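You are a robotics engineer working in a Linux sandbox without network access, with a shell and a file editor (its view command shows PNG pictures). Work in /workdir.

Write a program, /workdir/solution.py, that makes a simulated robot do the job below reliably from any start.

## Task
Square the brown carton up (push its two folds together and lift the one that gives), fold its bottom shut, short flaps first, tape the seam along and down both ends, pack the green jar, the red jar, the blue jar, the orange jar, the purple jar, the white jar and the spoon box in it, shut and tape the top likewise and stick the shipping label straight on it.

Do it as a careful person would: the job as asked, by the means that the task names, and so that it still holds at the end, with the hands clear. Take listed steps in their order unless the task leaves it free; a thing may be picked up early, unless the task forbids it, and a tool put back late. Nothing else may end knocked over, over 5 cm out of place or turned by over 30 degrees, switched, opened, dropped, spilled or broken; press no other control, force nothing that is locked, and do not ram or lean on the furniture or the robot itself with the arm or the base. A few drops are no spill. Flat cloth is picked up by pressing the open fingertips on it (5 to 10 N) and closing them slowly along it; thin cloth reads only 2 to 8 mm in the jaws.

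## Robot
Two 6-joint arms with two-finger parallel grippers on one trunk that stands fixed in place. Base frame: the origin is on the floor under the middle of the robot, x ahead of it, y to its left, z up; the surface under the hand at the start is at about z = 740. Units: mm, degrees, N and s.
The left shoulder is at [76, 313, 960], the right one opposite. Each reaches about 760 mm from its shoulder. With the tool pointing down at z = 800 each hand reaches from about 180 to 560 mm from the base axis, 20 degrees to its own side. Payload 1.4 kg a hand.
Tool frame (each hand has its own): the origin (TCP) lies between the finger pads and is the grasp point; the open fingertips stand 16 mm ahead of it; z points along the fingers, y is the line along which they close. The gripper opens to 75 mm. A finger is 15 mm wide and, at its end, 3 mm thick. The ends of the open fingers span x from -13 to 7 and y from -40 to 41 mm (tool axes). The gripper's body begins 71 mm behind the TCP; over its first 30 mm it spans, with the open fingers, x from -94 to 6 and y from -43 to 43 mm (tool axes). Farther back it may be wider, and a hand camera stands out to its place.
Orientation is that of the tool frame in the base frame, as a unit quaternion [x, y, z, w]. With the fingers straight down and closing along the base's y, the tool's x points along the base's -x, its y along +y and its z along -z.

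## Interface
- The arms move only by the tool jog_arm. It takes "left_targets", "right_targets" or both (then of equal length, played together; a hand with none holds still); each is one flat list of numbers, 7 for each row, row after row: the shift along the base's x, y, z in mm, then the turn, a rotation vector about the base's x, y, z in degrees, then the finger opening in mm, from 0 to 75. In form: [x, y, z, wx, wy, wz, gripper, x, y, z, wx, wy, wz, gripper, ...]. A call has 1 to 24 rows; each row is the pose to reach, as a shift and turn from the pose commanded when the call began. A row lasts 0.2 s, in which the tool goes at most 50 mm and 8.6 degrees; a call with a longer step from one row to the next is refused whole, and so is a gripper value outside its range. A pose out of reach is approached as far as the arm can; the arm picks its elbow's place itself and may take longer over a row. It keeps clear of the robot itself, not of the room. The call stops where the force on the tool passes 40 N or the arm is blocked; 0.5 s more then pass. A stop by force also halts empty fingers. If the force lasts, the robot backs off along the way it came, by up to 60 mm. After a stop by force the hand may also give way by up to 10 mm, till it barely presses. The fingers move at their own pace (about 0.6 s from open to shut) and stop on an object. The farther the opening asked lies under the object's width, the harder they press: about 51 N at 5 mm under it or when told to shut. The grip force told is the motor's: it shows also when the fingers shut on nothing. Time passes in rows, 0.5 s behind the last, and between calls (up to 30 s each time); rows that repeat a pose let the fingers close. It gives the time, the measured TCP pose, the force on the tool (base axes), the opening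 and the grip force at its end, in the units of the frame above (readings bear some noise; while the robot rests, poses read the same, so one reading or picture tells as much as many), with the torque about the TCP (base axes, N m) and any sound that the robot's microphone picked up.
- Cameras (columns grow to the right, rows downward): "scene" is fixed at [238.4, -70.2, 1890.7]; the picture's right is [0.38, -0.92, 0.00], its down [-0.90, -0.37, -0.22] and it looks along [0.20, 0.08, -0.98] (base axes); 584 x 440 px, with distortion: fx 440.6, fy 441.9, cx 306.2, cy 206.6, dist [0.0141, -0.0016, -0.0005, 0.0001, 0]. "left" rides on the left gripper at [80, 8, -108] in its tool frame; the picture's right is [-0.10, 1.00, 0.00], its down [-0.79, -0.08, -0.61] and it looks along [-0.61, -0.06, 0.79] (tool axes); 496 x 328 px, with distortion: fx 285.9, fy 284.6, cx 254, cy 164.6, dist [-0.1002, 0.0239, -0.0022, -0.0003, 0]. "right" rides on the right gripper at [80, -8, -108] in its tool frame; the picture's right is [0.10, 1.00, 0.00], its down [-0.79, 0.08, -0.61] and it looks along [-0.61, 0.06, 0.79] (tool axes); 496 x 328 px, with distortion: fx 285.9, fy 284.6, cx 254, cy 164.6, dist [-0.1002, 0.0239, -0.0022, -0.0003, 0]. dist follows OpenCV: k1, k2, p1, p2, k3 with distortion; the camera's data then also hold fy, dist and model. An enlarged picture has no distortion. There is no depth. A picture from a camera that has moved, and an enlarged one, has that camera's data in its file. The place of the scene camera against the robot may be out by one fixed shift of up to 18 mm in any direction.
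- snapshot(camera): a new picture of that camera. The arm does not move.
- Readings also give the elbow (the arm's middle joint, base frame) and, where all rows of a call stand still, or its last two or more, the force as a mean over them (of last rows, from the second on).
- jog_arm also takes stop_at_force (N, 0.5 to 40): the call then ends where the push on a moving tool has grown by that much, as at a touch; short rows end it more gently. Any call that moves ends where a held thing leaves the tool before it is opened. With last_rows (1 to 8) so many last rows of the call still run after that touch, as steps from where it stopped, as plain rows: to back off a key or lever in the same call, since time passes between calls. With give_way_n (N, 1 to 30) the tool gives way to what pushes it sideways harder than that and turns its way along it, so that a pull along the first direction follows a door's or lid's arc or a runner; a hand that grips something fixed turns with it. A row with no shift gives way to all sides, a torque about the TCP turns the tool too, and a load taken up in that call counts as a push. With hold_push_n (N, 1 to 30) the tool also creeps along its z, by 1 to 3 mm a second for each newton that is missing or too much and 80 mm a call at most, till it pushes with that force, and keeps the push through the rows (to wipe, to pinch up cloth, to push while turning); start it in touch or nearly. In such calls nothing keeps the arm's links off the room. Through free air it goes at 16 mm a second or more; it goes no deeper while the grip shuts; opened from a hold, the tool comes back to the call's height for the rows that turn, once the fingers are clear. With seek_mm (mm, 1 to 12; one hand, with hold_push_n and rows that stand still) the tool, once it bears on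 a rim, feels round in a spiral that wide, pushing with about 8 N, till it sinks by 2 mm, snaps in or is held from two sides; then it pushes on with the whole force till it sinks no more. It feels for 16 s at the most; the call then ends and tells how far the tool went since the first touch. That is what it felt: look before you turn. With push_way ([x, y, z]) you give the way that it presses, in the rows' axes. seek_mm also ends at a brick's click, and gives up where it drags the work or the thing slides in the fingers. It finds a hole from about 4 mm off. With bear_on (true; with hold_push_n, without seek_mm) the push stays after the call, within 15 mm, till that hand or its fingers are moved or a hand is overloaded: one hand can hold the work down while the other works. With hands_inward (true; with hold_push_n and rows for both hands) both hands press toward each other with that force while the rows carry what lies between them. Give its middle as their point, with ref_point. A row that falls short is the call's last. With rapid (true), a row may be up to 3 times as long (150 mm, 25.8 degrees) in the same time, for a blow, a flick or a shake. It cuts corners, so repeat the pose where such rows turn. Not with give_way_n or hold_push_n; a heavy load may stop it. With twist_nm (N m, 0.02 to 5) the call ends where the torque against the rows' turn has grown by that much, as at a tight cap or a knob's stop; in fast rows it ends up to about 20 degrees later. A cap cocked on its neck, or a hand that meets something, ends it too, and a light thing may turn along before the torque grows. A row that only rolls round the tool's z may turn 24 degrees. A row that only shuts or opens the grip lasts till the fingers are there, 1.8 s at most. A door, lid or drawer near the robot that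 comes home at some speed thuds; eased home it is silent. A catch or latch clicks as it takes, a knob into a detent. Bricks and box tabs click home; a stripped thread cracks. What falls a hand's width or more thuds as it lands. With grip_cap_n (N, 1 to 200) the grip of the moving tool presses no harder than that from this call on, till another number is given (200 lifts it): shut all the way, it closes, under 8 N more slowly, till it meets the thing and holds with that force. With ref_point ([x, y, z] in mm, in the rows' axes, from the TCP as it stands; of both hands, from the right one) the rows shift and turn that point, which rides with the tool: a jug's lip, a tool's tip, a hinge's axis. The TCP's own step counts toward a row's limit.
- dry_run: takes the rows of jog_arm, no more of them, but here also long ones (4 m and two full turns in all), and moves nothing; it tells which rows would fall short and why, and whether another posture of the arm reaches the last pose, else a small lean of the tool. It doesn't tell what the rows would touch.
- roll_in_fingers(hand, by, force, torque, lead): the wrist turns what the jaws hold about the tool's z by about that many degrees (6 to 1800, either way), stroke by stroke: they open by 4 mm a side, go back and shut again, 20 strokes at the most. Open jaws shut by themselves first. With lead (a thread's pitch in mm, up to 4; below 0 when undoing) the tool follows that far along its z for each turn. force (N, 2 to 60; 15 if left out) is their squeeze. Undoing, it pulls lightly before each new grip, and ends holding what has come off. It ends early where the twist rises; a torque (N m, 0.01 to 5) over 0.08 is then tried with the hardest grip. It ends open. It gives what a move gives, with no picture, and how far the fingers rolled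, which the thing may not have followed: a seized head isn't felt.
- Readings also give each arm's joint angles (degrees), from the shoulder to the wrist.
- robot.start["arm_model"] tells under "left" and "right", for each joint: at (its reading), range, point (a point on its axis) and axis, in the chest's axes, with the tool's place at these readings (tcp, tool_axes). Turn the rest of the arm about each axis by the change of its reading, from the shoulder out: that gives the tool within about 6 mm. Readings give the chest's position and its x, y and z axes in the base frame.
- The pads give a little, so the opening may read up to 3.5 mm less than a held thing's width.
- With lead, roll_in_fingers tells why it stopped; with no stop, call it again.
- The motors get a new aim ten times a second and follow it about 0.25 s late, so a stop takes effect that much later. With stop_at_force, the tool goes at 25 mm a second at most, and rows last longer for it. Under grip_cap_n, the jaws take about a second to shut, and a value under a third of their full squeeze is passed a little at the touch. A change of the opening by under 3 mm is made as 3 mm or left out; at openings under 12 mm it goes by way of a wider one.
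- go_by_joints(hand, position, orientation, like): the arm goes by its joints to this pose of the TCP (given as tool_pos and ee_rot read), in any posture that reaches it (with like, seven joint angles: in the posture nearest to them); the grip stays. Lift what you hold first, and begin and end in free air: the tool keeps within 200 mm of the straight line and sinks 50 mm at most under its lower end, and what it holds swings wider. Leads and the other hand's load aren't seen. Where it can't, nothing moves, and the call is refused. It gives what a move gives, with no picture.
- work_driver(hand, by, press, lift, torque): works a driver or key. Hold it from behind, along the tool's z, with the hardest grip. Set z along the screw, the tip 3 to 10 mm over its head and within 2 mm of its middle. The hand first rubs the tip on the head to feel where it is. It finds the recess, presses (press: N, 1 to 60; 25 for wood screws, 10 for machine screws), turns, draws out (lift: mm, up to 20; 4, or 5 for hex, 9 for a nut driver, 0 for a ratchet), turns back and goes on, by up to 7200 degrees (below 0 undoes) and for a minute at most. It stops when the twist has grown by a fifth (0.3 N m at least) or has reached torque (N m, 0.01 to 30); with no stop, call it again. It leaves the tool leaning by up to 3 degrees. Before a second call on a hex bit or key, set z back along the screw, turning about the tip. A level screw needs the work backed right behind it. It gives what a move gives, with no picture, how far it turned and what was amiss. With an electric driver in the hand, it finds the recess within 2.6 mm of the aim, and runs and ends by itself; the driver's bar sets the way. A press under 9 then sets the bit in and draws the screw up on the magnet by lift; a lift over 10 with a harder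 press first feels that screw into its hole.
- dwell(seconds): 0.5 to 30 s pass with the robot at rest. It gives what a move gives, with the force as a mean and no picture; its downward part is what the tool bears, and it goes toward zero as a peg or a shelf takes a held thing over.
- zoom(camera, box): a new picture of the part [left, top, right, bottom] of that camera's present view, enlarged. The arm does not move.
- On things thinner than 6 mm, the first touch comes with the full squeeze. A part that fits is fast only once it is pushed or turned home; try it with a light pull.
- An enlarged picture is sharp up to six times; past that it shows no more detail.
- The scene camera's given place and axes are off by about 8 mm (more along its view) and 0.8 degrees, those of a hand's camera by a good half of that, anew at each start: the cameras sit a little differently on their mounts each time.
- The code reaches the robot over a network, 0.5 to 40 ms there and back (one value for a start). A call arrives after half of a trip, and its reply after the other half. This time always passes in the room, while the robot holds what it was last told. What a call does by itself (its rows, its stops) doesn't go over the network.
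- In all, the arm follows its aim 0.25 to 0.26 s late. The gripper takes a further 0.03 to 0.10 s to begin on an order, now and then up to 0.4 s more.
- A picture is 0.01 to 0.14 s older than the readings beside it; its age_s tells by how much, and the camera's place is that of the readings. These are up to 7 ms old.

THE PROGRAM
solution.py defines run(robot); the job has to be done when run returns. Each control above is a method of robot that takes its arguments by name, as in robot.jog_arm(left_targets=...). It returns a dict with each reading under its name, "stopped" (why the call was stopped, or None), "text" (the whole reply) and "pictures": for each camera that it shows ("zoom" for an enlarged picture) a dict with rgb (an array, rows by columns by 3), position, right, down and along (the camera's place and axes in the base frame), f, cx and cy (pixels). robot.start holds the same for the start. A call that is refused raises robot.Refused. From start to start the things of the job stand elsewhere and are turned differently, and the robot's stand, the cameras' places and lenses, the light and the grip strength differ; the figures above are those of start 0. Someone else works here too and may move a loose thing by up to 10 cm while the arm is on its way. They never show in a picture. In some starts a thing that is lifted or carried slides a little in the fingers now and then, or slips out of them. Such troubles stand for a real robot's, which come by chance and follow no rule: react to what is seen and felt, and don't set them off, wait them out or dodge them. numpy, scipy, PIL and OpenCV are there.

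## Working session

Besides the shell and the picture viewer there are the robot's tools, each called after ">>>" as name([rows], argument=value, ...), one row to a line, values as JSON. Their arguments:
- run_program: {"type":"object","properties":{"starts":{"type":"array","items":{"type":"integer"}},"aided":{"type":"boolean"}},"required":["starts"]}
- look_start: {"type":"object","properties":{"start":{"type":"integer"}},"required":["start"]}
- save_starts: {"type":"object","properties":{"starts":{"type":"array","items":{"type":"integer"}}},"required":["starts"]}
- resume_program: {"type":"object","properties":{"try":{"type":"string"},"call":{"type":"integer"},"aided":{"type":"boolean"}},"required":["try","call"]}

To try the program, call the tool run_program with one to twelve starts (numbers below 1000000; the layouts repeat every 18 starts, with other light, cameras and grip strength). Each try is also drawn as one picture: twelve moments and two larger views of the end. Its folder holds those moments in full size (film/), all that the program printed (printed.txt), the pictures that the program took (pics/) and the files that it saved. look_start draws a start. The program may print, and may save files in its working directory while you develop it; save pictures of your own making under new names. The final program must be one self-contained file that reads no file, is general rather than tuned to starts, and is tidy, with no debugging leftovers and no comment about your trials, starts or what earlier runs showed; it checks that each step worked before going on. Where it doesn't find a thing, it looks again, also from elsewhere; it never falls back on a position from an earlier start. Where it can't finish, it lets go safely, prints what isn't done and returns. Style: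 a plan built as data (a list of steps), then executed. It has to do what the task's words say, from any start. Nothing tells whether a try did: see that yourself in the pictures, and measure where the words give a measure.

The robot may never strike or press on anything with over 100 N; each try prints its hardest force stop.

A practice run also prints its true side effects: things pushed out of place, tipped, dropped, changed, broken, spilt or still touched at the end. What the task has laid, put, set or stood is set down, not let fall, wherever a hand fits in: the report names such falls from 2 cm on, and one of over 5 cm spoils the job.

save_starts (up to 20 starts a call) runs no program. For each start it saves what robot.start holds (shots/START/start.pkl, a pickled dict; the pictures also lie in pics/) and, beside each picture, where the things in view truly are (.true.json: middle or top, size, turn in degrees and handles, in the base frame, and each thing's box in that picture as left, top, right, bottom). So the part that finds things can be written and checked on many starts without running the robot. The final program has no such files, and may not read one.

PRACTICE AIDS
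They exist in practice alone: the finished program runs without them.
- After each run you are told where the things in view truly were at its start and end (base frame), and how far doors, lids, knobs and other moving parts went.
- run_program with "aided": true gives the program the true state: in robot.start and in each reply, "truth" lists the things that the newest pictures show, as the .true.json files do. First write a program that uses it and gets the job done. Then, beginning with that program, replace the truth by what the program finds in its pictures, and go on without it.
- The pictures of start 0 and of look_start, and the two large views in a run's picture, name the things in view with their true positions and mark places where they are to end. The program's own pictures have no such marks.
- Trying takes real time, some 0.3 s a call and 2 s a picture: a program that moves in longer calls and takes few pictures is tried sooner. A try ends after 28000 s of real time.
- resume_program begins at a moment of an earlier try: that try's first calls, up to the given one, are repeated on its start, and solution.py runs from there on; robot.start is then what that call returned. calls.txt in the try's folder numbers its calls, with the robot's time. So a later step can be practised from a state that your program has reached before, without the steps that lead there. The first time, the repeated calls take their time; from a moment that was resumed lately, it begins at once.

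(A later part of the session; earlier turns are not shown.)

```bash
cd /workdir; cat src/a_geometry.py src/b_arm.py
```

```text
"""Square, fold, tape, pack and label a shipping carton with two soft-jointed arms.

Lengths are in mm, angles in degrees, forces in N. A pose is a 4 x 4 matrix in the base frame;
most functions also take whole arrays of poses, so that many ways of doing a step can be
compared at once.
"""
import copy
import itertools
import re
from collections import namedtuple

import cv2
import numpy as np
from scipy import ndimage, sparse
from scipy.optimize import least_squares
from scipy.spatial.transform import Rotation


class Trouble(Exception):
    """A step could not be done, or did not have its effect."""


def expect(holds, otherwise):
    if not holds:
        raise Trouble(otherwise)


# ---------------------------------------------------------------------------------------------
# Geometry
# ---------------------------------------------------------------------------------------------

X, Y, Z = np.eye(3)
DOWN = np.diag([-1.0, 1.0, -1.0, 1.0])
TABLE = 740.0


def vec(*parts):
    return np.stack(np.broadcast_arrays(*parts), -1).astype(float)


def sin(angle):
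    return np.sin(np.radians(angle))


def cos(angle):
    return np.cos(np.radians(angle))


def atan2(y, x):
    return np.degrees(np.arctan2(y, x))


def wrap(angle, period=360):
    return (angle + period / 2) % period - period / 2


def norm(v):
    return np.linalg.norm(v, axis=-1)


def unit(v):
    return np.asarray(v, float) / norm(v)[..., None]


def shift(*parts):
    """A pure shift, from a vector or from its three parts."""
    offset = vec(*parts) if len(parts) == 3 else np.asarray(parts[0], float)
    pose = np.broadcast_to(np.eye(4), offset.shape[:-1] + (4, 4)).copy()
    pose[..., :3, 3] = offset
    return pose


def rot(axis, angle):
    """A pure turn about a unit axis."""
    x, y, z = axis
    cross = np.array([[0, -z, y, 0], [z, 0, -x, 0], [-y, x, 0, 0], [0, 0, 0, 0]])
    angle = np.asarray(angle, float)[..., None, None]
    return np.eye(4) + sin(angle) * cross + (1 - cos(angle)) * (cross @ cross)


def twist(numbers):
    """The pose given by a shift and a rotation vector."""
    numbers = np.asarray(numbers, float)
    pose = shift(numbers[..., :3])
    pose[..., :3, :3] = Rotation.from_rotvec(numbers[..., 3:6], degrees=True).as_matrix()
    return pose


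def turn_between(a, b):
    """The rotation vector, in base axes, that takes pose a to pose b."""
    turn = b[..., :3, :3] @ np.swapaxes(a[..., :3, :3], -1, -2)
    return Rotation.from_matrix(turn).as_rotvec(degrees=True)


def blend(a, b, share):
    """The poses at these shares of the straight way from a to b."""
    share = np.asarray(share, float)[..., None]
    pose = twist(np.concatenate([share * np.zeros(3), share * turn_between(a, b)], -1)) @ a
    pose[..., :3, 3] = place(a) + share * (place(b) - place(a))
    return pose


def inv(pose):
    back = np.zeros_like(pose)
    back[..., :3, :3] = np.swapaxes(pose[..., :3, :3], -1, -2)
    back[..., :3, 3] = -np.einsum('...ij,...j->...i', back[..., :3, :3], place(pose))
    back[..., 3, 3] = 1
    return back


def place(pose):
    return pose[..., :3, 3]


def heading(pose):
    return atan2(pose[..., 1, 0], pose[..., 0, 0])


def along(pose, direction):
    return np.einsum('...ij,...j->...i', pose[..., :3, :3], np.asarray(direction, float))


def at(pose, point):
    return along(pose, point) + place(pose)


def on_table(x, y, yaw=0):
    return shift(x, y, TABLE) @ rot(Z, yaw)


def choices(**ranges):
    """All combinations of the named values, as one column of shape (n, 1) for each name."""
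    columns = np.array(list(itertools.product(*ranges.values())), float).T[..., None]
    return namedtuple('Choices', ranges)(*columns)


Solid = namedtuple('Solid', 'pose half rounding', defaults=(0,))


def block(pose, low, high):
    """The solid between two corners given in this frame."""
    low, high = np.asarray(low, float), np.asarray(high, float)
    return Solid(pose @ shift((low + high) / 2), np.abs(high - low) / 2)


def drum(pose, radius, height):
    """An upright cylinder standing on the origin of this frame."""
    return Solid(pose @ shift(0, 0, height / 2), vec(radius, radius, height / 2), radius)


def gap(balls, solids):
    """The least room between balls (..., n, 4: centre and radius) and the solids."""
    columns = np.swapaxes(balls, -1, -2).astype('float32', order='C')
    radii = columns[..., 3, :].copy()
    columns[..., 3, :] = 1
    least = np.full(radii.shape, 999, 'float32')
    for pose, half, rounding in solids:
        local = np.abs(np.float32(inv(pose)[..., :3, :]) @ columns) - np.float32(half - rounding * (X + Y))[:, None]
        x, y, z = np.moveaxis(local, -2, 0)
        least = np.minimum(least, corner_distance(corner_distance(x, y) - rounding, z))
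    return np.float64((least - radii).min(-1))


def corner_distance(x, y):
    """The signed distance from the quadrant where x and y are both negative."""
    return np.sqrt(np.maximum(x, 0) ** 2 + np.maximum(y, 0) ** 2) + np.minimum(np.maximum(x, y), 0)


def gap_between(a, b):
    """The least room between two sets of balls."""
    if a.size > 50000 and b.ndim == 2:
        return np.concatenate([gap_between(half, b) for half in np.array_split(a, 2)])
    squares = a[..., :3] @ np.swapaxes(-2 * b[..., :3], -1, -2)
    squares += (a[..., :3] ** 2).sum(-1)[..., None] + 0.01
    squares += (b[..., :3] ** 2).sum(-1)[..., None, :]
    return ((np.sqrt(squares) - b[..., None, :, 3]).min(-1) - a[..., 3]).min(-1)


def portions(numbers, size):
    """Splits a long job into parts, to spare memory."""
    return np.array_split(numbers, 1 + len(numbers) // size)


def carried(pose, balls):
    """Balls given in a frame, in the base frame."""
    centres = balls[..., :3] @ np.swapaxes(pose[..., :3, :3], -1, -2) + place(pose)[..., None, :]
    return np.concatenate([centres, np.broadcast_to(balls[..., 3:], centres.shape[:-1] + (1,))], -1)


# ---------------------------------------------------------------------------------------------
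# The arms: kinematics and shape
# ---------------------------------------------------------------------------------------------

HANDS = ('left', 'right')
OTHER = {'left': 'right', 'right': 'left'}
SIDE = {'left': -1, 'right': 1}
BASE = {hand: vec(60, -300 * side, 960) for hand, side in SIDE.items()}
JOINT_LOW = vec(-148, -88, 2, -88, 2, -118)
JOINT_HIGH = vec(173, 118, 175, 88, 178, 118)
STIFFNESS = vec(300, 330, 250, 12, 12, 10) * 1000
UPPER_ARM, FOREARM, WRIST, WRIST_TO_TCP = 264, vec(-60, 0, 245), 74, vec(44, 0, 166.3)
LINK_WEIGHTS = ((1, 14.4, (0, 0, 132)), (2, 9.6, (-30, 0, 122)), (3, 4.6, (0, 0, 37)),
                (4, 3.9, (0, 0, 20)), (5, 6.9, (5, 0, 80)))
FLEX_PER_NM = vec(0, 0.05, 0.02, 0.3, 0.3, 0)
PLAY = vec(0, 0.1, 0, 0.1, 0.1, 0.2)
TIP = 16
FINGER_PROFILE = ((1.5, 3, -6), (12, 5.6, -15), (23, 8, -25), (36, 12.5, -36), (48, 17, -47),
                  (60, 21, -66), (71, 24, -93))


def joint_axes(hand):
    side = SIDE[hand]
    return np.array([side * Z, Y, Y, Y, side * X, side * Z])


def link_frames(hand, joints):
    """The frames of the six links, each with its origin on its joint."""
    angles = np.moveaxis(joints - vec(0, 0, 0, 0, 90, 0), -1, 0)
    offsets = (BASE[hand], 20 * X, UPPER_ARM * Z, FOREARM, WRIST * Z, 0 * Z)
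    frames, frame = [], np.eye(4)
    for offset, axis, angle in zip(offsets, joint_axes(hand), angles):
        frame = frame @ shift(offset) @ rot(axis, angle)
        frames.append(frame)
    return frames


def forward(hand, joints):
    return link_frames(hand, joints)[5] @ shift(WRIST_TO_TCP)


def inverse(hand, pose):
    """The joint angles for a pose; the elbow angle is negative where it is too far away."""
    wrist = at(pose, -WRIST_TO_TCP) - BASE[hand]
    swing = atan2(wrist[..., 1], wrist[..., 0])
    local = rot(Z, -swing) @ pose
    lean = np.degrees(np.arcsin(np.clip(-local[..., 1, 2], -1, 1)))
    slope = wrap(atan2(local[..., 0, 2], local[..., 2, 2]) - 120) + 120
    roll = heading(rot(X, -lean) @ rot(Y, -slope) @ local)
    out = np.hypot(wrist[..., 0], wrist[..., 1]) - 20 - WRIST * sin(slope)
    up = wrist[..., 2] - WRIST * cos(slope)
    lower, crank = norm(FOREARM), atan2(-FOREARM[0], FOREARM[2])
    cosine = (out ** 2 + up ** 2 - UPPER_ARM ** 2 - lower ** 2) / (2 * UPPER_ARM * lower)
    bend = np.degrees(np.arccos(np.clip(cosine, -1, 1)))
    shoulder = atan2(out, up) - atan2(lower * sin(bend), UPPER_ARM + lower * cos(bend))
    elbow = np.where(cosine < 1, bend + crank, -100 * cosine)
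    side = SIDE[hand]
    return vec(side * swing, shoulder, elbow, slope - shoulder - elbow, 90 + side * lean, side * roll)


def joint_room(joints):
    """Degrees left before the nearest joint limit; a nearly straight elbow counts as one."""
    room = np.minimum(joints - JOINT_LOW, JOINT_HIGH - joints)
    return np.minimum(room.min(-1), (joints[..., 2] - 22) / 2)


def joint_torques(hand, frames, point, force, link=5):
    """What a force at a point of this link does to each joint, in N mm."""
    torques = [(along(frame, axis) * np.cross(point - place(frame), force)).sum(-1) * (n <= link)
               for n, (frame, axis) in enumerate(zip(frames, joint_axes(hand)))]
    return vec(*torques)


def flex(hand, joints):
    """How far the arm's own weight bends the joints beyond their readings."""
    frames = link_frames(hand, joints)
    torque = sum(joint_torques(hand, frames, at(frames[link], middle), -weight * Z, link)
                 for link, weight, middle in LINK_WEIGHTS) / 1000
    return FLEX_PER_NM * torque + PLAY * np.tanh(torque / 0.1)


def finger_shape():
    """Balls that fill one finger, its inner face at y = 0; the first two are its tip."""
    return np.array([(x, thick / 2, TIP - depth, thick / 2)
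                     for depth, thick, back in FINGER_PROFILE
                     for x in np.linspace(7 - thick / 2, back + thick / 2, 2 + int(depth ** 0.5 / 2.4))])


def finger_edges():
    """Points along the four edges of one finger."""
    depths, thick, back = np.array(FINGER_PROFILE).T
    return np.array([(x, y, TIP - depth) for depth in range(0, 72, 4)
                     for x in (7, np.interp(depth, depths, back)) for y in (0, np.interp(depth, depths, thick))])


FINGER, FINGER_EDGES = finger_shape(), finger_edges()
HAND_BODY = np.array(
    [(x, y, -80, 14) for x in (-81, -56, -31, -6) for y in (-29, 0, 29)]
    + [(x, y, z, 2) for x in (-93, 6) for y in (-41, 41) for z in (-72, -90)]
    + [(-44, 0, z, 29) for z in (-110, -145, -180)] + [(-85, 0, -104, 14)]
    + [(x, 0, -127, 8) for x in (0, 20, 40, 60)] + [(90, 0, -125, 24)], float)
LINK_SHAPES = {1: np.array([(0, 0, z, 42) for z in (90, 180, 264)], float),
               2: np.array([(-60, 0, z, 42) for z in (10, 70, 130, 190, 245)], float),
               3: np.array([(-40, 0, 30, 38), (-65, 0, 74, 40)], float)}
LINK_MARGIN = 26


def finger_balls(opening, first=0):
    """Both fingers in the tool frame, from ball number `first` on."""
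    one = FINGER[first:] + np.asarray(opening, float)[..., None, None] * vec(0, 0.5, 0, 0)
    return np.concatenate([one, one * vec(1, -1, 1, 1)], -2)


def body_balls(hand, joints):
    """The arm and the hand without its fingers."""
    frames = link_frames(hand, joints)
    parts = [carried(frames[link], shape) for link, shape in LINK_SHAPES.items()]
    return np.concatenate(parts + [carried(frames[5] @ shift(WRIST_TO_TCP), HAND_BODY)], -2)


def arm_balls(hand, pose, opening):
    fingers = carried(pose, finger_balls(opening))
    return np.concatenate([body_balls(hand, inverse(hand, pose)), fingers], -2)


def arms_apart(a, b):
    """The room between the balls of two arms; the robot itself keeps a margin round their links."""
    links = sum(map(len, LINK_SHAPES.values()))
    to_links = np.minimum(gap_between(a[..., :links, :], b), gap_between(a, b[..., :links, :]))
    return np.minimum(gap_between(a, b), to_links - LINK_MARGIN)
```

```bash
cd /workdir; cat src/c_motion.py
```

```text
# ---------------------------------------------------------------------------------------------
# Moving the arms. Aims are true poses; the errors of the readings and the give of the soft
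# joints under a load or a wanted push are made up for in the commands.
# ---------------------------------------------------------------------------------------------

Aim = namedtuple('Aim', 'pose opening force', defaults=(None, (0, 0, 0)))
Option = namedtuple('Option', 'merit number way opening')
Load = namedtuple('Load', 'name way opening grasp width weight middle balls')
NO_LOAD = Load(None, None, 0, np.eye(4), 0, 0, 0 * Z, np.zeros((0, 4)))
GUN, FEEDER, LABEL = 'tape gun', 'label feeder', 'label'
ROWS_PER_CALL, ROW_SHIFT, ROW_TURN = 24, 48, 8.3
GOOD, FAIR = 1.6, 1.0
HOME = vec(-10, -5, 95, 70, 90, 0)
TRUNK = [block(np.eye(4), (-200, -490, 780), (156, 490, 856)), drum(shift(-80, 0, 850), 68, 1000)]
MOUNTS = [drum(shift(base - 110 * Z), 56, 162) for base in BASE.values()]


JOINTS, CAMERA, FOOT = slice(0, 6), slice(6, 12), slice(12, 18)
USUAL_ERRORS = np.r_[np.zeros(16), -0.7, 0]


def foot_error(hand, errors):
    return shift(BASE[hand]) @ twist(errors[..., FOOT]) @ shift(-BASE[hand])


def true_pose(hand, joints, errors):
    """Where the tool is at these readings, given the errors of the joints, the camera and the arm's foot."""
    return foot_error(hand, errors) @ forward(hand, joints + errors[..., JOINTS] + flex(hand, joints))


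class Arm:
    """One arm: what it reads, what it was told, and how its readings err."""

    def __init__(self, hand, reply):
        self.hand, self.errors, self.load, self.contact = hand, USUAL_ERRORS, NO_LOAD, TIP * Z
        self.read(reply)
        self.opening, self.mount = 75, inv(self.reading) @ camera_pose(reply['pictures'][hand])
        self.sight = HandView(self, reply['pictures'][hand])
        self.accept()
        self.stopped = False

    def read(self, reply):
        self.joints = np.delete(np.array(reply[self.hand + '_joint angles'], float), 2)
        self.reading = shift(reply[self.hand + '_tool_pos'])
        self.reading[:3, :3] = Rotation.from_quat(reply[self.hand + '_ee_rot']).as_matrix()
        self.width = reply[self.hand + '_width']

    def accept(self):
        """After a stop the robot takes the measured pose as the commanded one."""
        self.command, self.aim, self.force, self.stopped = self.reading, self.pose, np.zeros(3), True

    @property
    def pose(self):
        rounding = place(self.reading) - place(forward(self.hand, self.joints))
        return shift(rounding) @ true_pose(self.hand, self.joints, self.errors)

    def joints_for(self, pose):
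        return inverse(self.hand, inv(foot_error(self.hand, self.errors)) @ pose) - self.errors[JOINTS]

    def pose_for(self, joints):
        return foot_error(self.hand, self.errors) @ forward(self.hand, joints + self.errors[JOINTS])

    def lead(self, joints, force):
        """How far the command must lead the joints to bear the load and push with this force."""
        frames = link_frames(self.hand, joints)
        tool = frames[5] @ shift(WRIST_TO_TCP)
        torque = (joint_torques(self.hand, frames, at(tool, self.contact), force)
                  + joint_torques(self.hand, frames, at(tool @ inv(self.load.grasp), self.load.middle), self.load.weight * Z))
        return np.degrees(torque / STIFFNESS)

    def command_for(self, pose, force):
        joints = self.joints_for(pose)
        joints = joints - flex(self.hand, joints)
        joints = joints + self.lead(joints, force)
        if (joints < JOINT_LOW).any() or (joints > JOINT_HIGH).any():
            raise Trouble(f'the {self.hand} arm cannot reach')
        return forward(self.hand, joints)

    def push(self):
        """The force that the contact point exerts, from how far the joints trail the command."""
        idle = self.lead(self.joints, np.zeros(3))
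        trail = inverse(self.hand, self.command) - self.joints - idle
        return np.linalg.lstsq((self.lead(self.joints, np.eye(3)) - idle).T, trail, rcond=None)[0]

    def trunk_room(self, joints):
        """The room from the trunk as the robot itself reckons it, by its readings."""
        return gap(arm_balls(self.hand, forward(self.hand, joints), 75)[..., 3:, :], TRUNK + MOUNTS) - 14

    def balls(self, pose=None, opening=None):
        pose = self.aim if pose is None else pose
        own = arm_balls(self.hand, pose, self.opening if opening is None else opening)
        return np.concatenate([own, carried(pose @ inv(self.load.grasp), self.load.balls)], -2)


class Cell:
    """The robot in its room."""

    def __init__(self, robot):
        self.robot = robot
        self.arms = {hand: Arm(hand, robot.start) for hand in HANDS}
        self.things = {'table': [block(np.eye(4), (-300, -1500, 600), (1500, 1500, TABLE))], 'robot': TRUNK}
        self.flat, self.sleeve, self.opened = None, None, FLAT_ANGLE
        self.box, self.or_else, self.upper, self.lower, self.bottom_up = None, [], UPRIGHT, UPRIGHT, False
        self.poses, self.packed, self.handled, self.sounds = {}, [], set(), ''
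        self.gun_home = self.board = self.table = self.scene = self.survey = None
        self.scene_error = np.eye(4)

    def call(self, control, **arguments):
        reply = getattr(self.robot, control)(**arguments)
        self.sounds += ' '.join(re.findall('heard.*', reply['text']))
        if 'left_joint angles' in reply:
            for arm in self.arms.values():
                arm.read(reply)
        return reply

    def set_box(self, pose=None, upper=None, lower=None):
        """Notes where the box is and how its flaps stand; a box that is turned over swaps its two ends."""
        self.box = self.box if pose is None else pose
        self.upper, self.lower = upper or self.upper, lower or self.lower
        if self.box[2, 2] < -0.5:
            self.box, self.upper, self.lower = self.box @ rot(X, 180), self.lower, self.upper
            self.bottom_up = not self.bottom_up
        self.things['carton'] = box_solids(self.box, self.upper, self.lower)

    def set_sleeve(self, base, angle):
        self.sleeve, self.opened, self.things['carton'] = base, angle, sleeve_solids(base, angle)

    def set_thing(self, name, pose):
        solids = gun_solids(pose) if name == GUN else feeder_solids(pose) if name == FEEDER else item_solids(name, pose)
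        self.poses[name], self.things[name] = pose, solids

    def points(self, name):
        return np.vstack([corners(solid) for solid in self.things[name]])

    def inside_table(self, points):
        """How far points lie inside the part of the table that is known because things stood on it."""
        return np.minimum(points[..., :2] - self.table[0], self.table[1] - points[..., :2]).min(-1)

    def supposed(self, without=(), box=None, upper=None):
        """A copy to plan with: without some things, or with the box or its flaps set otherwise."""
        cell = copy.copy(self)
        cell.things = {name: solids for name, solids in self.things.items() if name not in without}
        cell.poses = dict(self.poses)
        if box is not None or upper is not None:
            cell.set_box(box, upper)
        return cell

    def solids(self, *without):
        return [solid for name, parts in self.things.items() if name not in without for solid in parts]

    def move(self, speed=30, hold=0, stop_at_force=None, **ways):
        """Takes each named hand through its aims, in step with the other, at `speed` mm a row.

        Tells whether a touch ended the move; any other stop is trouble.
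        """
        ways = {hand: [way] if isinstance(way, Aim) else list(way) for hand, way in ways.items()}
        now = {hand: Aim(self.arms[hand].aim, self.arms[hand].opening, self.arms[hand].force)
               for hand in ways}
        rows = []
        for aims in zip(*ways.values()):
            goal = {hand: Aim(now[hand].pose if aim.pose is None else aim.pose,
                              now[hand].opening if aim.opening is None else aim.opening,
                              np.asarray(aim.force, float)) for hand, aim in zip(ways, aims)}
            count = max(max(norm(place(goal[hand].pose) - place(now[hand].pose)) / speed,
                            norm(turn_between(now[hand].pose, goal[hand].pose)) / min(7.5, speed / 3),
                            norm(goal[hand].force - now[hand].force) / 4, 1) for hand in ways)
            for share in np.linspace(0, 1, int(count + 0.99) + 1)[1:]:
                rows.append({hand: Aim(blend(now[hand].pose, goal[hand].pose, share), goal[hand].opening,
                                       now[hand].force + share * (goal[hand].force - now[hand].force))
                             for hand in ways})
            now = goal
        return self.play(rows + rows[-1:] * hold, stop_at_force)

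    def play(self, rows, stop_at_force=None):
        """Sends rows of aims to the robot, adding rows wherever a step would be too long."""
        hands = list(rows[0])
        commands, last = [], {hand: self.arms[hand].command for hand in hands}
        for row in rows:
            goal = {hand: self.arms[hand].command_for(aim.pose, aim.force) for hand, aim in row.items()}
            count = max(max(norm(place(goal[hand]) - place(last[hand])) / ROW_SHIFT,
                            norm(turn_between(last[hand], goal[hand])) / ROW_TURN) for hand in hands)
            commands += [(row, {hand: blend(last[hand], goal[hand], share) for hand in hands})
                         for share in np.linspace(0, 1, int(count) + 2)[1:]]
            last = goal
        options = {'stop_at_force': stop_at_force} if stop_at_force else {}
        for first in range(0, len(commands), ROWS_PER_CALL):
            part = commands[first:first + ROWS_PER_CALL]
            for hand in hands:
                start = self.arms[hand].command
                options[hand + '_targets'] = [
                    float(number) for row, poses in part for number in
                    (*place(poses[hand] - start), *turn_between(start, poses[hand]), row[hand].opening)]
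            reply = self.call('jog_arm', **options)
            row, poses = part[-1]
            for hand in hands:
                arm = self.arms[hand]
                (arm.aim, arm.opening, arm.force), arm.command = row[hand], poses[hand]
            if reply['stopped'] or re.search('commanded pose is now|out of reach', reply['text']):
                for hand in hands:
                    self.arms[hand].accept()
                if stop_at_force and 'limit' not in str(reply['stopped']):
                    return True
                raise Trouble(reply['stopped'] or 'an arm fell short of its aim')
        return False

    def felt(self, hand):
        """The mean force that a resting hand exerts on its surroundings, less what it carries."""
        reply = self.call('dwell', seconds=0.6)
        return -np.array(reply[hand + '_mean force']) - self.arms[hand].load.weight * Z

    def press(self, hand, direction, force, most=20):
        """Creeps on in this direction until the hand presses with the force; tells how far it went."""
        arm, gone = self.arms[hand], 0
        while gone < most and (missing := force - self.felt(hand) @ direction) > 0:
            step = np.clip(missing / 3, 0.7, 2)
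            gone += step
            self.move(**{hand: Aim(shift(step * direction) @ arm.aim, None, arm.force)})
        return gone

    def catch_up(self, hand, direction):
        """Where the contact point has been held back from its aim, goes on in this direction till it is there."""
        arm = self.arms[hand]
        goal = at(arm.aim, arm.contact)
        for _ in range(3):
            behind = (goal - at(arm.pose, arm.contact)) @ direction
            print('behind', round(behind, 1), end=' ')  #dbg
            if behind < 6:
                break
            self.move(speed=8, hold=1, **{hand: Aim(shift(min(behind, 10) * direction) @ arm.aim, None, arm.force)})

    def grip(self, hand, opening):
        arm = self.arms[hand]
        self.move(hold=3, **{hand: Aim(None, opening, arm.force)})
        return arm.width

    def room(self, hand, poses, opening, without=(), touched=(), pushed=()):
        """Joint room (degrees) and free room (mm) of ways (n, k, 4, 4) for one hand.

        Things named in `without` are left out. The fingertips may reach the solids in `touched`,
        the whole fingers those in `pushed`.
        """
        arm = self.arms[hand]
        joints = arm.joints_for(poses)
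        joint = joint_room(joints).min(-1)
        free, opening = np.full(len(poses), -99.0), np.broadcast_to(opening, poses.shape[:2])
        solids, near = self.solids('table', *without), [*touched, *self.things['table']]
        for part in portions(np.flatnonzero(joint > 3), 400 // poses.shape[1]):
            tools = poses[part]
            body = body_balls(hand, inverse(hand, tools))
            free[part] = np.min([gap(body, [*solids, *near, *pushed]), arm.trunk_room(joints[part]),
                                 gap(carried(tools, finger_balls(opening[part])), solids),
                                 3 * gap(carried(tools, finger_balls(opening[part], 6)), near)], 0).min(-1)
        return joint, free

    def options(self, hand, poses, opening, cost=0, **scene):
        """The feasible ones of several ways (n, k, 4, 4) for one hand, the best first."""
        merits = merit(*self.room(hand, poses, opening, **scene)) - np.ravel(cost)
        opening = np.broadcast_to(opening, poses.shape[:2])
        return [Option(merits[n], n, poses[n], opening[n]) for n in np.argsort(-merits) if np.isfinite(merits[n])]

    def pair(self, left=None, right=None):
        """The best options for two hands that keep apart, and their merit; a hand with none stands still."""
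        options = {hand: given[:40] if given is not None else
                   [Option(2.3, 0, self.arms[hand].aim[None], self.arms[hand].opening)]
                   for hand, given in zip(HANDS, (left, right))}
        balls = {hand: [self.arms[hand].balls(option.way, option.opening) for option in options[hand]]
                 for hand in HANDS}
        sums = sorted(((weakest(a.merit, b.merit), i, j) for i, a in enumerate(options['left'])
                       for j, b in enumerate(options['right'])), reverse=True)
        record, picks = -np.inf, None
        for total, i, j in sums[:600]:
            if total <= record:
                break
            apart = arms_apart(balls['left'][i], balls['right'][j]).min()
            if apart > 6 and (score := total - max(0, 0.7 - apart / 35)) > record:
                record, picks = score, {'left': options['left'][i], 'right': options['right'][j]}
        return record, picks

    def choose(self, hand, poses, opening, cost=0, **scene):
        """The best of several ways for one hand, with the other standing still."""
        return best(self.pair(**{hand: self.options(hand, poses, opening, cost, **scene)}))[hand]

    def travel(self, hand, pose, opening=None, without=()):
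        """Takes a hand to a pose by a way that keeps clear of everything known."""
        arm = self.arms[hand]
        opening = arm.opening if opening is None else opening
        solids, other = self.solids(*without), self.arms[OTHER[hand]].balls()

        def clearance(joints):
            balls = arm.balls(arm.pose_for(joints), max(opening, arm.opening))
            return np.min([gap(balls, solids), arms_apart(balls, other) - 5, arm.trunk_room(joints)], 0)

        ends = np.array([arm.aim, pose])
        raised = shift(0, 0, vec(0, 50, 110, 190))[:, None] @ ends
        nodes = arm.joints_for(raised.reshape(-1, 4, 4))
        spread = np.random.default_rng(0).normal(0, 25, (90, 6))
        nodes = np.vstack([nodes, HOME, (nodes[0] + nodes[1] + HOME) / 3 + spread,
                           nodes[:2].repeat(15, 0) + spread[:30] / 2])
        nodes = nodes[(joint_room(nodes) > 4) | (np.arange(len(nodes)) < 2)]
        for wanted in (30, 15, 5):
            corners = find_way(nodes, clearance, wanted)
            if corners is not None:
                break
        else:
            raise Trouble(f'no free way for the {hand} arm')
        rows = []
        for a, b in zip(corners, corners[1:]):
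            poses = arm.pose_for(np.linspace(a, b, 20))
            count = max(norm(np.diff(place(poses), axis=0)).max() / (25 if arm.load.weight else 40),
                        norm(turn_between(poses[:-1], poses[1:])).max() / 7.5) * 19
            poses = arm.pose_for(np.linspace(a, b, int(count) + 2)[1:])
            rows += [{hand: Aim(step, opening, np.zeros(3))} for step in (*poses, poses[-1])]
        self.play(rows)

    def go_home(self, *hands):
        for hand in hands:
            self.travel(hand, self.arms[hand].pose_for(HOME))
            if self.arms[hand].stopped:
                self.renew_command(hand)

    def renew_command(self, hand):
        """Gives the command as a whole pose: rows only tell changes, and a stop leaves it in doubt."""
        arm = self.arms[hand]
        before = place(arm.reading - arm.command), turn_between(arm.command, arm.reading)  #dbg
        self.call('go_by_joints', hand=hand, position=place(arm.command).tolist(),
                  orientation=Rotation.from_matrix(arm.command[:3, :3]).as_quat().tolist(),
                  like=np.insert(arm.joints, 2, 0).tolist())
        print('renewed', hand, *before, place(arm.reading - arm.command), turn_between(arm.command, arm.reading))  #dbg
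        arm.stopped = False


def find_way(nodes, clearance, wanted):
    """The shortest chain of joint-space nodes from node 0 to node 1 that has enough room.

    Near the two ends, which may lie close to things, the room only has to grow steadily.
    """
    weights = vec(1, 1, 1, 0.5, 0.5, 0.3)
    lengths = norm((nodes[:, None] - nodes) * weights) + 10
    at_ends, checked = clearance(nodes[:2]) - 3, set()
    for _ in range(150):
        total, before = sparse.csgraph.dijkstra(lengths, indices=1, return_predecessors=True)
        if not np.isfinite(total[0]):
            return None
        chain = [0]
        while chain[-1] != 1:
            chain.append(before[chain[-1]])
        for a, b in zip(chain, chain[1:]):
            if (a, b) in checked:
                continue
            steps = np.linspace(nodes[a], nodes[b], int(lengths[a, b] / 1.5))
            from_ends = norm((steps[:, None] - nodes[:2]) * weights)
            if (clearance(steps) < np.minimum(wanted, (at_ends + from_ends).min(-1))).any():
                lengths[a, b] = lengths[b, a] = np.inf
                break
            checked.add((a, b))
        else:
            return nodes[chain]
    return None


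def merit(joint, free):
    """How good a way with this joint room and free room is; about 2 where both are ample."""
    score = np.interp(joint, (3, 6, 12), (-0.5, 0.5, 1)) + np.minimum(free / 15, 1)
    score = score + (np.minimum(joint, 30) + np.minimum(free, 40)) / 300
    return np.where((joint > 3) & (free > 0), score, -np.inf)


def weakest(*merits):
    """The merit of several ways that are all needed."""
    return (min(merits) + sum(merits) / len(merits)) / 2


def top(scored):
    """The (merit, plan) pair with the highest merit."""
    return max(scored, key=lambda entry: entry[0], default=(-np.inf, None))


def best(*scored):
    score, plan = top(scored)
    expect(np.isfinite(score), 'there is no room for the hands')
    return plan
```

```bash
cd /workdir; cat src/d_carton.py src/e_sight.py src/f_calibrate.py
```

```text
# ---------------------------------------------------------------------------------------------
# The carton's shape
# ---------------------------------------------------------------------------------------------

LONG, SHORT, CARD, FLAP = 220, 150, 3.5, 75
LONG_WALL, SHORT_WALL = 91, 84
HALF_FLAT = LONG_WALL / 2 + FLAP
FLAT_HEIGHT, FLAT_ANGLE, OVERFOLD = 12.5, 2, 134
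CREASE_TORQUE = 1.55
SHORT_FLAPS, LONG_FLAPS = (0, 2), (1, 3)
UPRIGHT, SHUT = (0, 0, 0, 0), (90, 90, 90, 90)


def right_fold(angle):
    """The rising fold of a sleeve that lies on a long wall, whose middle is the origin."""
    return vec(0, -LONG / 2 - SHORT * cos(angle), CARD + SHORT * sin(angle))


def sleeve_solids(base, angle):
    """The four sides, flaps included, of a lying sleeve that is opened by this angle."""
    low, top = base @ shift(0, -LONG / 2, CARD), base @ shift(right_fold(angle))
    across = shift(0, LONG, 0)
    return [block(low, (-HALF_FLAT, 0, -CARD), (HALF_FLAT, LONG, 0)),
            block(top, (-HALF_FLAT, 0, 0), (HALF_FLAT, LONG, CARD)),
            block(low @ rot(X, -angle), (-HALF_FLAT, -SHORT, -CARD), (HALF_FLAT, 0, 0)),
            block(low @ across @ rot(X, -angle), (-HALF_FLAT, -SHORT, 0), (HALF_FLAT, 0, CARD))]


def hinge(box, side):
    """The frame of an upper flap's crease: x along it, y inward, z along the unfolded flap.

    A box's frame lies in its middle, x along the seam, z up; side 0 is the one at +x.
    """
    out, up = (SHORT, LONG_WALL) if side in LONG_FLAPS else (LONG, SHORT_WALL)
    return box @ rot(Z, 90 * side) @ shift(out / 2, 0, up / 2) @ rot(Z, 90)


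def flap_solid(box, side, angle):
    half = (LONG if side in LONG_FLAPS else SHORT) / 2 - CARD
    return block(hinge(box, side) @ rot(X, -np.asarray(angle)), (-half, -CARD, 0), (half, 0, FLAP))


def wall_solid(box, side):
    half, height = (LONG / 2, LONG_WALL) if side in LONG_FLAPS else (SHORT / 2, SHORT_WALL)
    return block(hinge(box, side), (-half, -CARD, -height), (half, 0, 0))


def box_solids(box, upper=UPRIGHT, lower=UPRIGHT):
    return ([flap_solid(box, side, upper[side]) for side in range(4)]
            + [wall_solid(box, side) for side in range(4)]
            + [flap_solid(box @ rot(X, 180), side, lower[side]) for side in range(4)])


def extent(flaps):
    """How far one end of the box, with its flaps at these angles, reaches from the middle."""
    return LONG_WALL / 2 + max(CARD, FLAP * cos(flaps[1]), FLAP * cos(flaps[3]))


def box_outline(above, below):
    """Points, as balls, all over a box that reaches this far above and below its middle."""
    grid = choices(x=np.linspace(-1, 1, 7), y=np.linspace(-1, 1, 5), z=np.linspace(-1, 1, 7))
    points = np.hstack(grid)
    x, y, z = points[(np.abs(points) == 1).any(-1)].T
    return vec(x * (LONG / 2 + CARD), y * (SHORT / 2 + CARD), (above - below + z * (above + below)) / 2, 0)


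# ---------------------------------------------------------------------------------------------
# Seeing with the hand cameras
# ---------------------------------------------------------------------------------------------

GRIPPER_PLATE = np.hstack(choices(x=(-94, 7), y=(-70, 70), z=(-67, -80)))


def camera_pose(picture):
    pose = shift(picture['position'])
    pose[:3, :3] = Rotation.from_matrix(np.transpose([picture[axis] for axis in ('right', 'down', 'along')])).as_matrix()
    return pose


def corners(solid):
    """Points (..., n, 3) whose hull is the solid."""
    around = np.arange(11, 360, 22.5 if solid.rounding else 90).repeat(2)
    outward = vec(cos(around), sin(around), np.resize([1, -1], len(around)))
    rounding = solid.rounding * (X + Y)
    return at(solid.pose[..., None, :, :], np.sign(outward) * (solid.half - rounding) + outward * rounding)


def paint(canvas, pixels, ink):
    cv2.fillConvexPoly(canvas, cv2.convexHull(np.int32(pixels * 16)), ink, shift=4)


def grown(mask, radius):
    return cv2.dilate(mask, cv2.getStructuringElement(cv2.MORPH_ELLIPSE, (2 * radius + 1,) * 2))


class View:
    """One picture, freed of distortion, and where it was taken from. `clear` is 0 where the robot is in the way."""

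    def __init__(self, picture):
        self.pose = self.reading = camera_pose(picture)
        self.focus, self.centre = vec(picture['f'], picture['fy']), vec(picture['cx'], picture['cy'])
        lens = np.vstack([np.c_[np.diag(self.focus), self.centre], Z])
        rgb = np.asarray(picture['rgb'], 'uint8')
        pixels, _ = cv2.initUndistortRectifyMap(lens, np.array(picture['dist'], float), None, lens,
                                                rgb.shape[1::-1], cv2.CV_32FC2)
        self.rgb = cv2.remap(rgb, pixels, None, cv2.INTER_CUBIC, borderMode=cv2.BORDER_REPLICATE)
        self.clear = np.ones(rgb.shape[:2], 'float32')

    def hide(self, hulls, margin):
        self.clear = self.clear * (1 - grown(self.covered(hulls), margin))

    def hide_balls(self, balls, margin):
        balls = balls[at(inv(self.pose), balls[:, :3])[:, 2] > 40]
        self.hide(corners(Solid(shift(balls[:, :3]), balls[:, None, 3:] + 6)), margin)

    def project(self, points):
        """The pixels (column, row) of points; those behind the camera land far outside the picture."""
        local = (points - place(self.pose)) @ self.pose[:3, :3]
        flat = local[..., :2] / np.maximum(local[..., 2:], np.abs(local[..., :2]).max(-1, keepdims=True) / 20)
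        return flat * self.focus + self.centre

    def sample(self, image, points):
        """The values of an image of this view at a grid (rows, columns, 3) of points; 0 out of sight."""
        return cv2.remap(image, self.project(points).astype('float32'), None, cv2.INTER_LINEAR)

    def covered(self, hulls):
        """1 where the picture shows the hull of any of these sets of points."""
        mask = np.zeros(self.rgb.shape[:2], 'uint8')
        for points in hulls:
            if (at(inv(self.pose), points)[:, 2] > 0).any():
                paint(mask, self.project(points), 1)
        return mask

    def tints(self):
        """Each pixel's tint: the logarithms of red to green, green to blue and brightness, less the table's."""
        red, green, blue = np.log(cv2.GaussianBlur(np.float32(self.rgb), (0, 0), 0.7) + 4).transpose(2, 0, 1)
        tints = np.dstack([red - green, green - blue, (red + green + blue) / 12])
        pixels, table = tints[::4, ::4][self.clear[::4, ::4] > 0], np.zeros(3)
        for reach in (0.14, 0.1, 0.1):
            apart = norm(pixels[:, :2] - table[:2])
            grey = pixels[apart <= max(reach, apart.min())]
            table = np.median(grey[grey[:, 2] >= np.percentile(grey[:, 2], 85) - 0.12], 0)
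        return np.float32(tints - table)

    def edges(self):
        """Each pixel's edge, as a vector at twice the angle of its gradient and of length 1 if plain, and `clear`."""
        down, right = np.gradient(self.tints() * np.float32([1, 1, 4]), axis=(0, 1))
        edges = ((right + 1j * down) ** 2).sum(-1)
        edges = cv2.GaussianBlur(np.float32(np.dstack([edges.real, edges.imag, np.abs(edges)])), (0, 0), 1.2)
        return np.dstack([edges[..., :2] / (edges[..., 2:] + 0.05 ** 2), self.clear])

    def trace(self, edges, lines):
        """For even rows of points (n, ..., k, 3): how well an edge runs along each, and its share of the line in pixels."""
        pixels = self.project(lines)
        step = (pixels[..., 1:2, :] - pixels[..., :1, :]) @ (1, 1j)
        found = self.sample(edges, lines.reshape(len(lines), -1, 3)).reshape(lines.shape)
        return -(found[..., :2] @ (1, 1j) * np.exp(-2j * np.angle(step))).real, np.minimum(np.abs(step), 40) * found[..., 2]


class HandView(View):
    def __init__(self, arm, picture):
        super().__init__(picture)
        self.hand, self.joints = arm.hand, arm.joints
        finger = FINGER_EDGES * vec(1, 1.3, 1) + arm.width / 2 * Y
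        self.hide((at(arm.reading, part) for part in (finger, finger * vec(1, -1, 1), GRIPPER_PLATE)), 11)
        self.pose = self.corrected(arm.errors)

    def corrected(self, errors):
        """The camera's true pose, given the errors of its arm."""
        return (true_pose(self.hand, self.joints, errors) @ inv(forward(self.hand, self.joints))
                @ self.reading @ twist(errors[..., CAMERA]))


def overview(cell):
    """A view from the fixed camera above the table."""
    view = View(cell.call('snapshot', camera='scene')['pictures']['scene'])
    view.pose = cell.scene_error @ view.reading
    for arm in cell.arms.values():
        view.hide_balls(arm.balls(arm.pose), 2)
    return view


def plane_grid(frame, half_x, half_y, step):
    """A grid of points on a frame's x-y plane, laid out as seen from above with x upward."""
    x, y = np.arange(half_x, -half_x - 1e-6, -step), np.arange(half_y, -half_y - 1e-6, -step)
    return at(frame, vec(x[:, None], y, 0))


def camera_ways(cell, hand, targets, distances):
    """Tool poses that show one of the targets above the fingertips, their merits and their slopes."""
    c = choices(target=range(len(targets)), distance=distances, azimuth=range(-120, 121, 20),
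                slope=(30, 42, 54, 66, 78), roll=range(-90, 91, 30))
    targets = np.asarray(targets, float)[c.target.astype(int)]
    cameras = (shift(targets) @ rot(Z, c.azimuth) @ rot(Y, c.slope - 90) @ shift(0, 0, c.distance)
               @ rot(Z, 90 + c.roll) @ rot(X, 180 - 13))
    poses = cameras @ inv(cell.arms[hand].mount)
    joint, free = cell.room(hand, poses, 75)
    shoulder_loaded = flex(hand, inverse(hand, poses[:, 0]))[:, 1] > PLAY[1] + 0.05
    good = (joint > 6) & (free > 25) & shoulder_loaded
    good[good] = arms_apart(arm_balls(hand, poses[good, 0], 75), cell.arms[OTHER[hand]].balls()) > 30
    return poses[good, 0], cameras[good, 0], c.slope[good, 0]


def take_view(cell, hand, pose=None):
    if pose is not None:
        cell.travel(hand, pose, 75)
    cell.call('dwell', seconds=0.5)
    view = HandView(cell.arms[hand], cell.call('snapshot', camera=hand)['pictures'][hand])
    view.hide_balls(cell.arms[OTHER[hand]].balls(), 11)
    return view


def take_views(cell, hand, poses):
    """Views from all these poses, the nearest first."""
    arm, poses, views = cell.arms[hand], list(poses), []
    while poses:
        poses.sort(key=lambda pose: -np.abs(arm.joints_for(pose) - arm.joints).max())
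        views.append(take_view(cell, hand, poses.pop()))
    return views


def in_sight(arm, cameras, points):
    """How well (0 to 1) each of the points lies inside the free part of the picture from each camera pose."""
    inside = cv2.distanceTransform(np.pad(np.uint8(arm.sight.clear), 1), cv2.DIST_L2, 3)
    return arm.sight.sample(np.minimum(inside / 20, 1), at(arm.sight.pose @ inv(cameras)[:, None], points))


def scan(cell, hand, points, count):
    """Views that between them show all the points from high above."""
    poses, cameras, _ = camera_ways(cell, hand, points[::len(points) // 20], (320, 420))
    lines = place(cameras)[:, None] - points
    worth = in_sight(cell.arms[hand], cameras, points) * unit(lines)[..., 2] ** 4 * np.minimum(1, 400 / norm(lines)) ** 2
    picks = []
    for _ in range(count):
        picks.append(np.exp(-3 * (worth + worth[picks].sum(0))).sum(-1).argmin())
    return take_views(cell, hand, poses[picks])


def look(cell, hand, points, distance, name=None, unlike=()):
    """A steep view of the points, past everything but the named thing, from another side than the views `unlike`."""
    arm, target = cell.arms[hand], (points.min(0) + points.max(0)) / 2
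    poses, cameras, slopes = camera_ways(cell, hand, [target], distance * vec(1, 1.15, 1.35, 1.6, 1.9))
    expect(len(poses), f'the {hand} camera cannot get there')
    lines = place(cameras) - target
    sight = np.pad(target + lines[:, None] * np.linspace(0.1, 0.9, 17)[:, None], ((0, 0), (0, 0), (0, 1)))
    free = np.minimum(gap(sight, cell.solids('table', name)), gap_between(sight, cell.arms[OTHER[hand]].balls()) / 3)
    costs = (2 * norm(lines) / distance - slopes / 30 - np.minimum(free, 25) / 8
             - 8 * in_sight(arm, cameras, points).mean(-1) + np.abs(arm.joints_for(poses) - arm.joints).max(-1) / 80)
    for view in unlike:
        costs += np.maximum(0, 3 - 5 * norm(unit(lines) - unit(place(view.pose) - target)))
    return take_view(cell, hand, poses[costs.argmin()])




# ---------------------------------------------------------------------------------------------
# Finding the errors of both arms' readings, from many views of the carton and the board
# ---------------------------------------------------------------------------------------------

LIKELY_ERRORS = vec(0.6, 0.4, 0.6, 2, 2, 2.5, 3, 3, 6, 0.3, 0.3, 0.3, 9, 3, 1.5, 0.3, 0.45, 0)
LIKELY_WOBBLE = vec(0.1, 0, 0, 0, 0, 0, 0.35, 0.35, 0.35, 0.07, 0.07, 0.07)
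WOBBLY = np.flatnonzero(LIKELY_WOBBLE)
FOCUS, TOUCH_POINT = 286, vec(-4.5, 0, TIP)
TOUCH_LEVEL = TABLE - 0.6


def plane_features(view, grid):
    """The SIFT features of a view that is rectified onto a plane: pixels, descriptions and places."""
    image = view.sample(cv2.cvtColor(view.rgb, cv2.COLOR_RGB2GRAY), grid)
    mask = cv2.erode((view.sample(view.clear, grid) > 0.99).astype('uint8'), np.ones((9, 9)))
    sift = cv2.SIFT_create(500, contrastThreshold=0.01, enable_precise_upscale=True)
    marks, descriptions = sift.detectAndCompute(image, mask)
    spots = np.reshape([mark.pt for mark in marks], (-1, 2))
    points = grid[0, 0] + spots @ [grid[0, 1] - grid[0, 0], grid[1, 0] - grid[0, 0]]
    return spots, descriptions, points


def plane_tracks(views, grid):
    """Points of a plane that show in several views: for each sighting its view, its point's number and place."""
    features = [plane_features(view, grid) for view in views]
    firsts = np.cumsum([0] + [len(spots) for spots, _, _ in features])
    links = [(0, 0)]
    for i, j in itertools.combinations(np.flatnonzero(np.diff(firsts) > 10), 2):
        pairs = np.array([(a.queryIdx, a.trainIdx) for a, b in cv2.BFMatcher().knnMatch(features[i][1], features[j][1], 2)
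                          if a.distance < 0.8 * b.distance], int).reshape(-1, 2)
        pairs = pairs[norm(features[i][0][pairs[:, 0]] - features[j][0][pairs[:, 1]]) < 140]
        if len(pairs) >= 10:
            _, agree = cv2.findHomography(features[i][0][pairs[:, 0]], features[j][0][pairs[:, 1]], cv2.RANSAC, 1.3)
            if agree is not None and agree.sum() >= 10:
                links += list(pairs[agree.ravel() > 0] + firsts[[i, j]])
    graph = sparse.coo_matrix((np.ones(len(links)), np.transpose(links)), (firsts[-1] + 1,) * 2)
    point = sparse.csgraph.connected_components(graph, directed=False)[1][:-1]
    view = np.repeat(np.arange(len(views)), np.diff(firsts))
    _, twin, repeats = np.unique(point * len(views) + view, return_inverse=True, return_counts=True)
    good = repeats[twin] == 1
    good &= np.bincount(point, good)[point] >= 3
    return view[good], point[good], np.vstack([points for _, _, points in features])[good]


def blocks(values, columns):
    """A sparse matrix with one of these blocks in each row of blocks."""
    return sparse.bsr_matrix((values, columns, np.arange(len(values) + 1)))


Sightings = namedtuple('Sightings', 'view point ray places plane')


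def match_up(views, grids):
    """The sightings of points on several planes, with the points' rough places and planes."""
    tracks = [plane_tracks(views, grid) for grid in grids]
    view, point, places = (np.concatenate(parts) for parts in zip(*tracks))
    plane = np.repeat(np.arange(len(grids)), [len(track[0]) for track in tracks])
    _, first, point = np.unique(point * len(grids) + plane, return_index=True, return_inverse=True)
    rays = unit(at(inv(np.array([one.pose for one in views]))[view], places))
    return Sightings(view, point, rays, places[first], plane[first])


def adjust(views, sightings, on_carton=0, touches=()):
    """Bundle adjustment: the arms' errors that bring the rays together, the points, and the misses in pixels.

    The points `on_carton` are known to lie on the flat carton, and at the readings `touches`
    (hand, joints) the fingertips were on the table.
    """
    view, point, rays = (part[sightings.view < len(views)] for part in sightings[:3])
    points = sightings.places
    size = len(USUAL_ERRORS)
    likely = np.r_[np.tile(LIKELY_ERRORS, 2), np.tile(LIKELY_WOBBLE[WOBBLY], len(views))]
    numbers, nudges = np.zeros(len(likely)), np.vstack([0 * likely, 0.01 * np.eye(len(likely))])
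    for tolerance in np.maximum(0.5, 40 * 0.6 ** np.arange(13)):
        left, right, *wobbles = np.split((numbers + nudges) * likely, np.r_[size, 2 * size:len(likely):len(WOBBLY)], 1)
        errors = {'left': USUAL_ERRORS + left, 'right': USUAL_ERRORS + right}
        cameras, *nudged = np.stack([one.corrected(errors[one.hand] + wobble @ np.eye(size)[WOBBLY])
                                     for one, wobble in zip(views, wobbles)], 1)
        effects = np.array([np.c_[place(poses - cameras), np.radians(turn_between(cameras, poses))].ravel()
                            for poses in nudged]).T[:6 * view.max() + 6] / 0.01
        heights = np.reshape([at(true_pose(hand, joints, errors[hand]), TOUCH_POINT)[:, 2] - TOUCH_LEVEL
                              for hand, joints in touches], (-1, len(nudges))) / 0.4
        by_touch = (heights[:, 1:] - heights[:, :1]) / 0.01

        ways, lines = along(cameras[view], rays), points[point] - place(cameras)[view]
        misses = FOCUS * (unit(lines) - ways)
        weights = 2.5 / np.hypot(1, norm(misses) / tolerance)[:, None, None]
        by_shift = FOCUS * (np.eye(3) - ways[:, :, None] * ways[:, None]) / norm(lines)[:, None, None]
        by_camera = blocks(weights * np.concatenate([-by_shift, FOCUS * np.cross(np.eye(3), ways[:, None])], 2), view)
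        by_point, weighted = blocks(weights * by_shift, point), (weights[:, 0] * misses).ravel()
        above = points[:, 2] - TABLE - FLAT_HEIGHT
        firm = 0.3 * on_carton / (1 + (above / tolerance / 2) ** 2)
        spread = blocks(np.linalg.inv((by_point.T @ by_point).data + firm[:, None, None] * np.diag(Z) + 1e-6 * np.eye(3)),
                        np.arange(len(points)))
        pull, link = by_point.T @ weighted + np.outer(firm * above, Z).ravel(), by_camera.T @ by_point

        curvature = effects.T @ (by_camera.T @ by_camera - link @ spread @ link.T).toarray() @ effects
        slope = effects.T @ (by_camera.T @ weighted - link @ (spread @ pull))
        step = -np.linalg.solve(curvature + by_touch.T @ by_touch + np.eye(len(likely)),
                                slope + by_touch.T @ heights[:, 0] + numbers)
        numbers = numbers + step
        points = points - (spread @ (pull + link.T @ (effects @ step))).reshape(-1, 3)
    return {hand: errors[hand][0] for hand in HANDS}, points, norm(misses)


def scene_error(view, rays, points):
    """How the fixed camera's true pose differs from its given one, from its rays to known points."""
    def misses(numbers):
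        seen = unit(at(inv(view.reading @ twist(numbers)), points))
        return np.r_[FOCUS * (seen - rays).ravel(), numbers / vec(30, 30, 30, 2, 2, 2)]

    numbers = np.zeros(6)
    for scale in (10, 2, 0.3):
        numbers = least_squares(misses, numbers, loss='cauchy', f_scale=scale).x
    return view.reading @ twist(numbers) @ inv(view.reading)


def varied_views(cell, hand, targets, count):
    """Views of the targets in postures that differ as much as they can."""
    arm = cell.arms[hand]
    poses = camera_ways(cell, hand, targets, (250, 320, 400, 500))[0]
    joints = arm.joints_for(poses) * vec(1, 1, 1, 1, 1, 0.6)
    poses, joints = (part[joint_room(arm.joints_for(poses)) > 10] for part in (poses, joints))
    picks = [norm(joints - joints.mean(0)).argmin()]
    while len(picks) < count:
        picks.append(norm(joints[:, None] - joints[picks]).min(1).argmax())
    return take_views(cell, hand, poses[picks])
```

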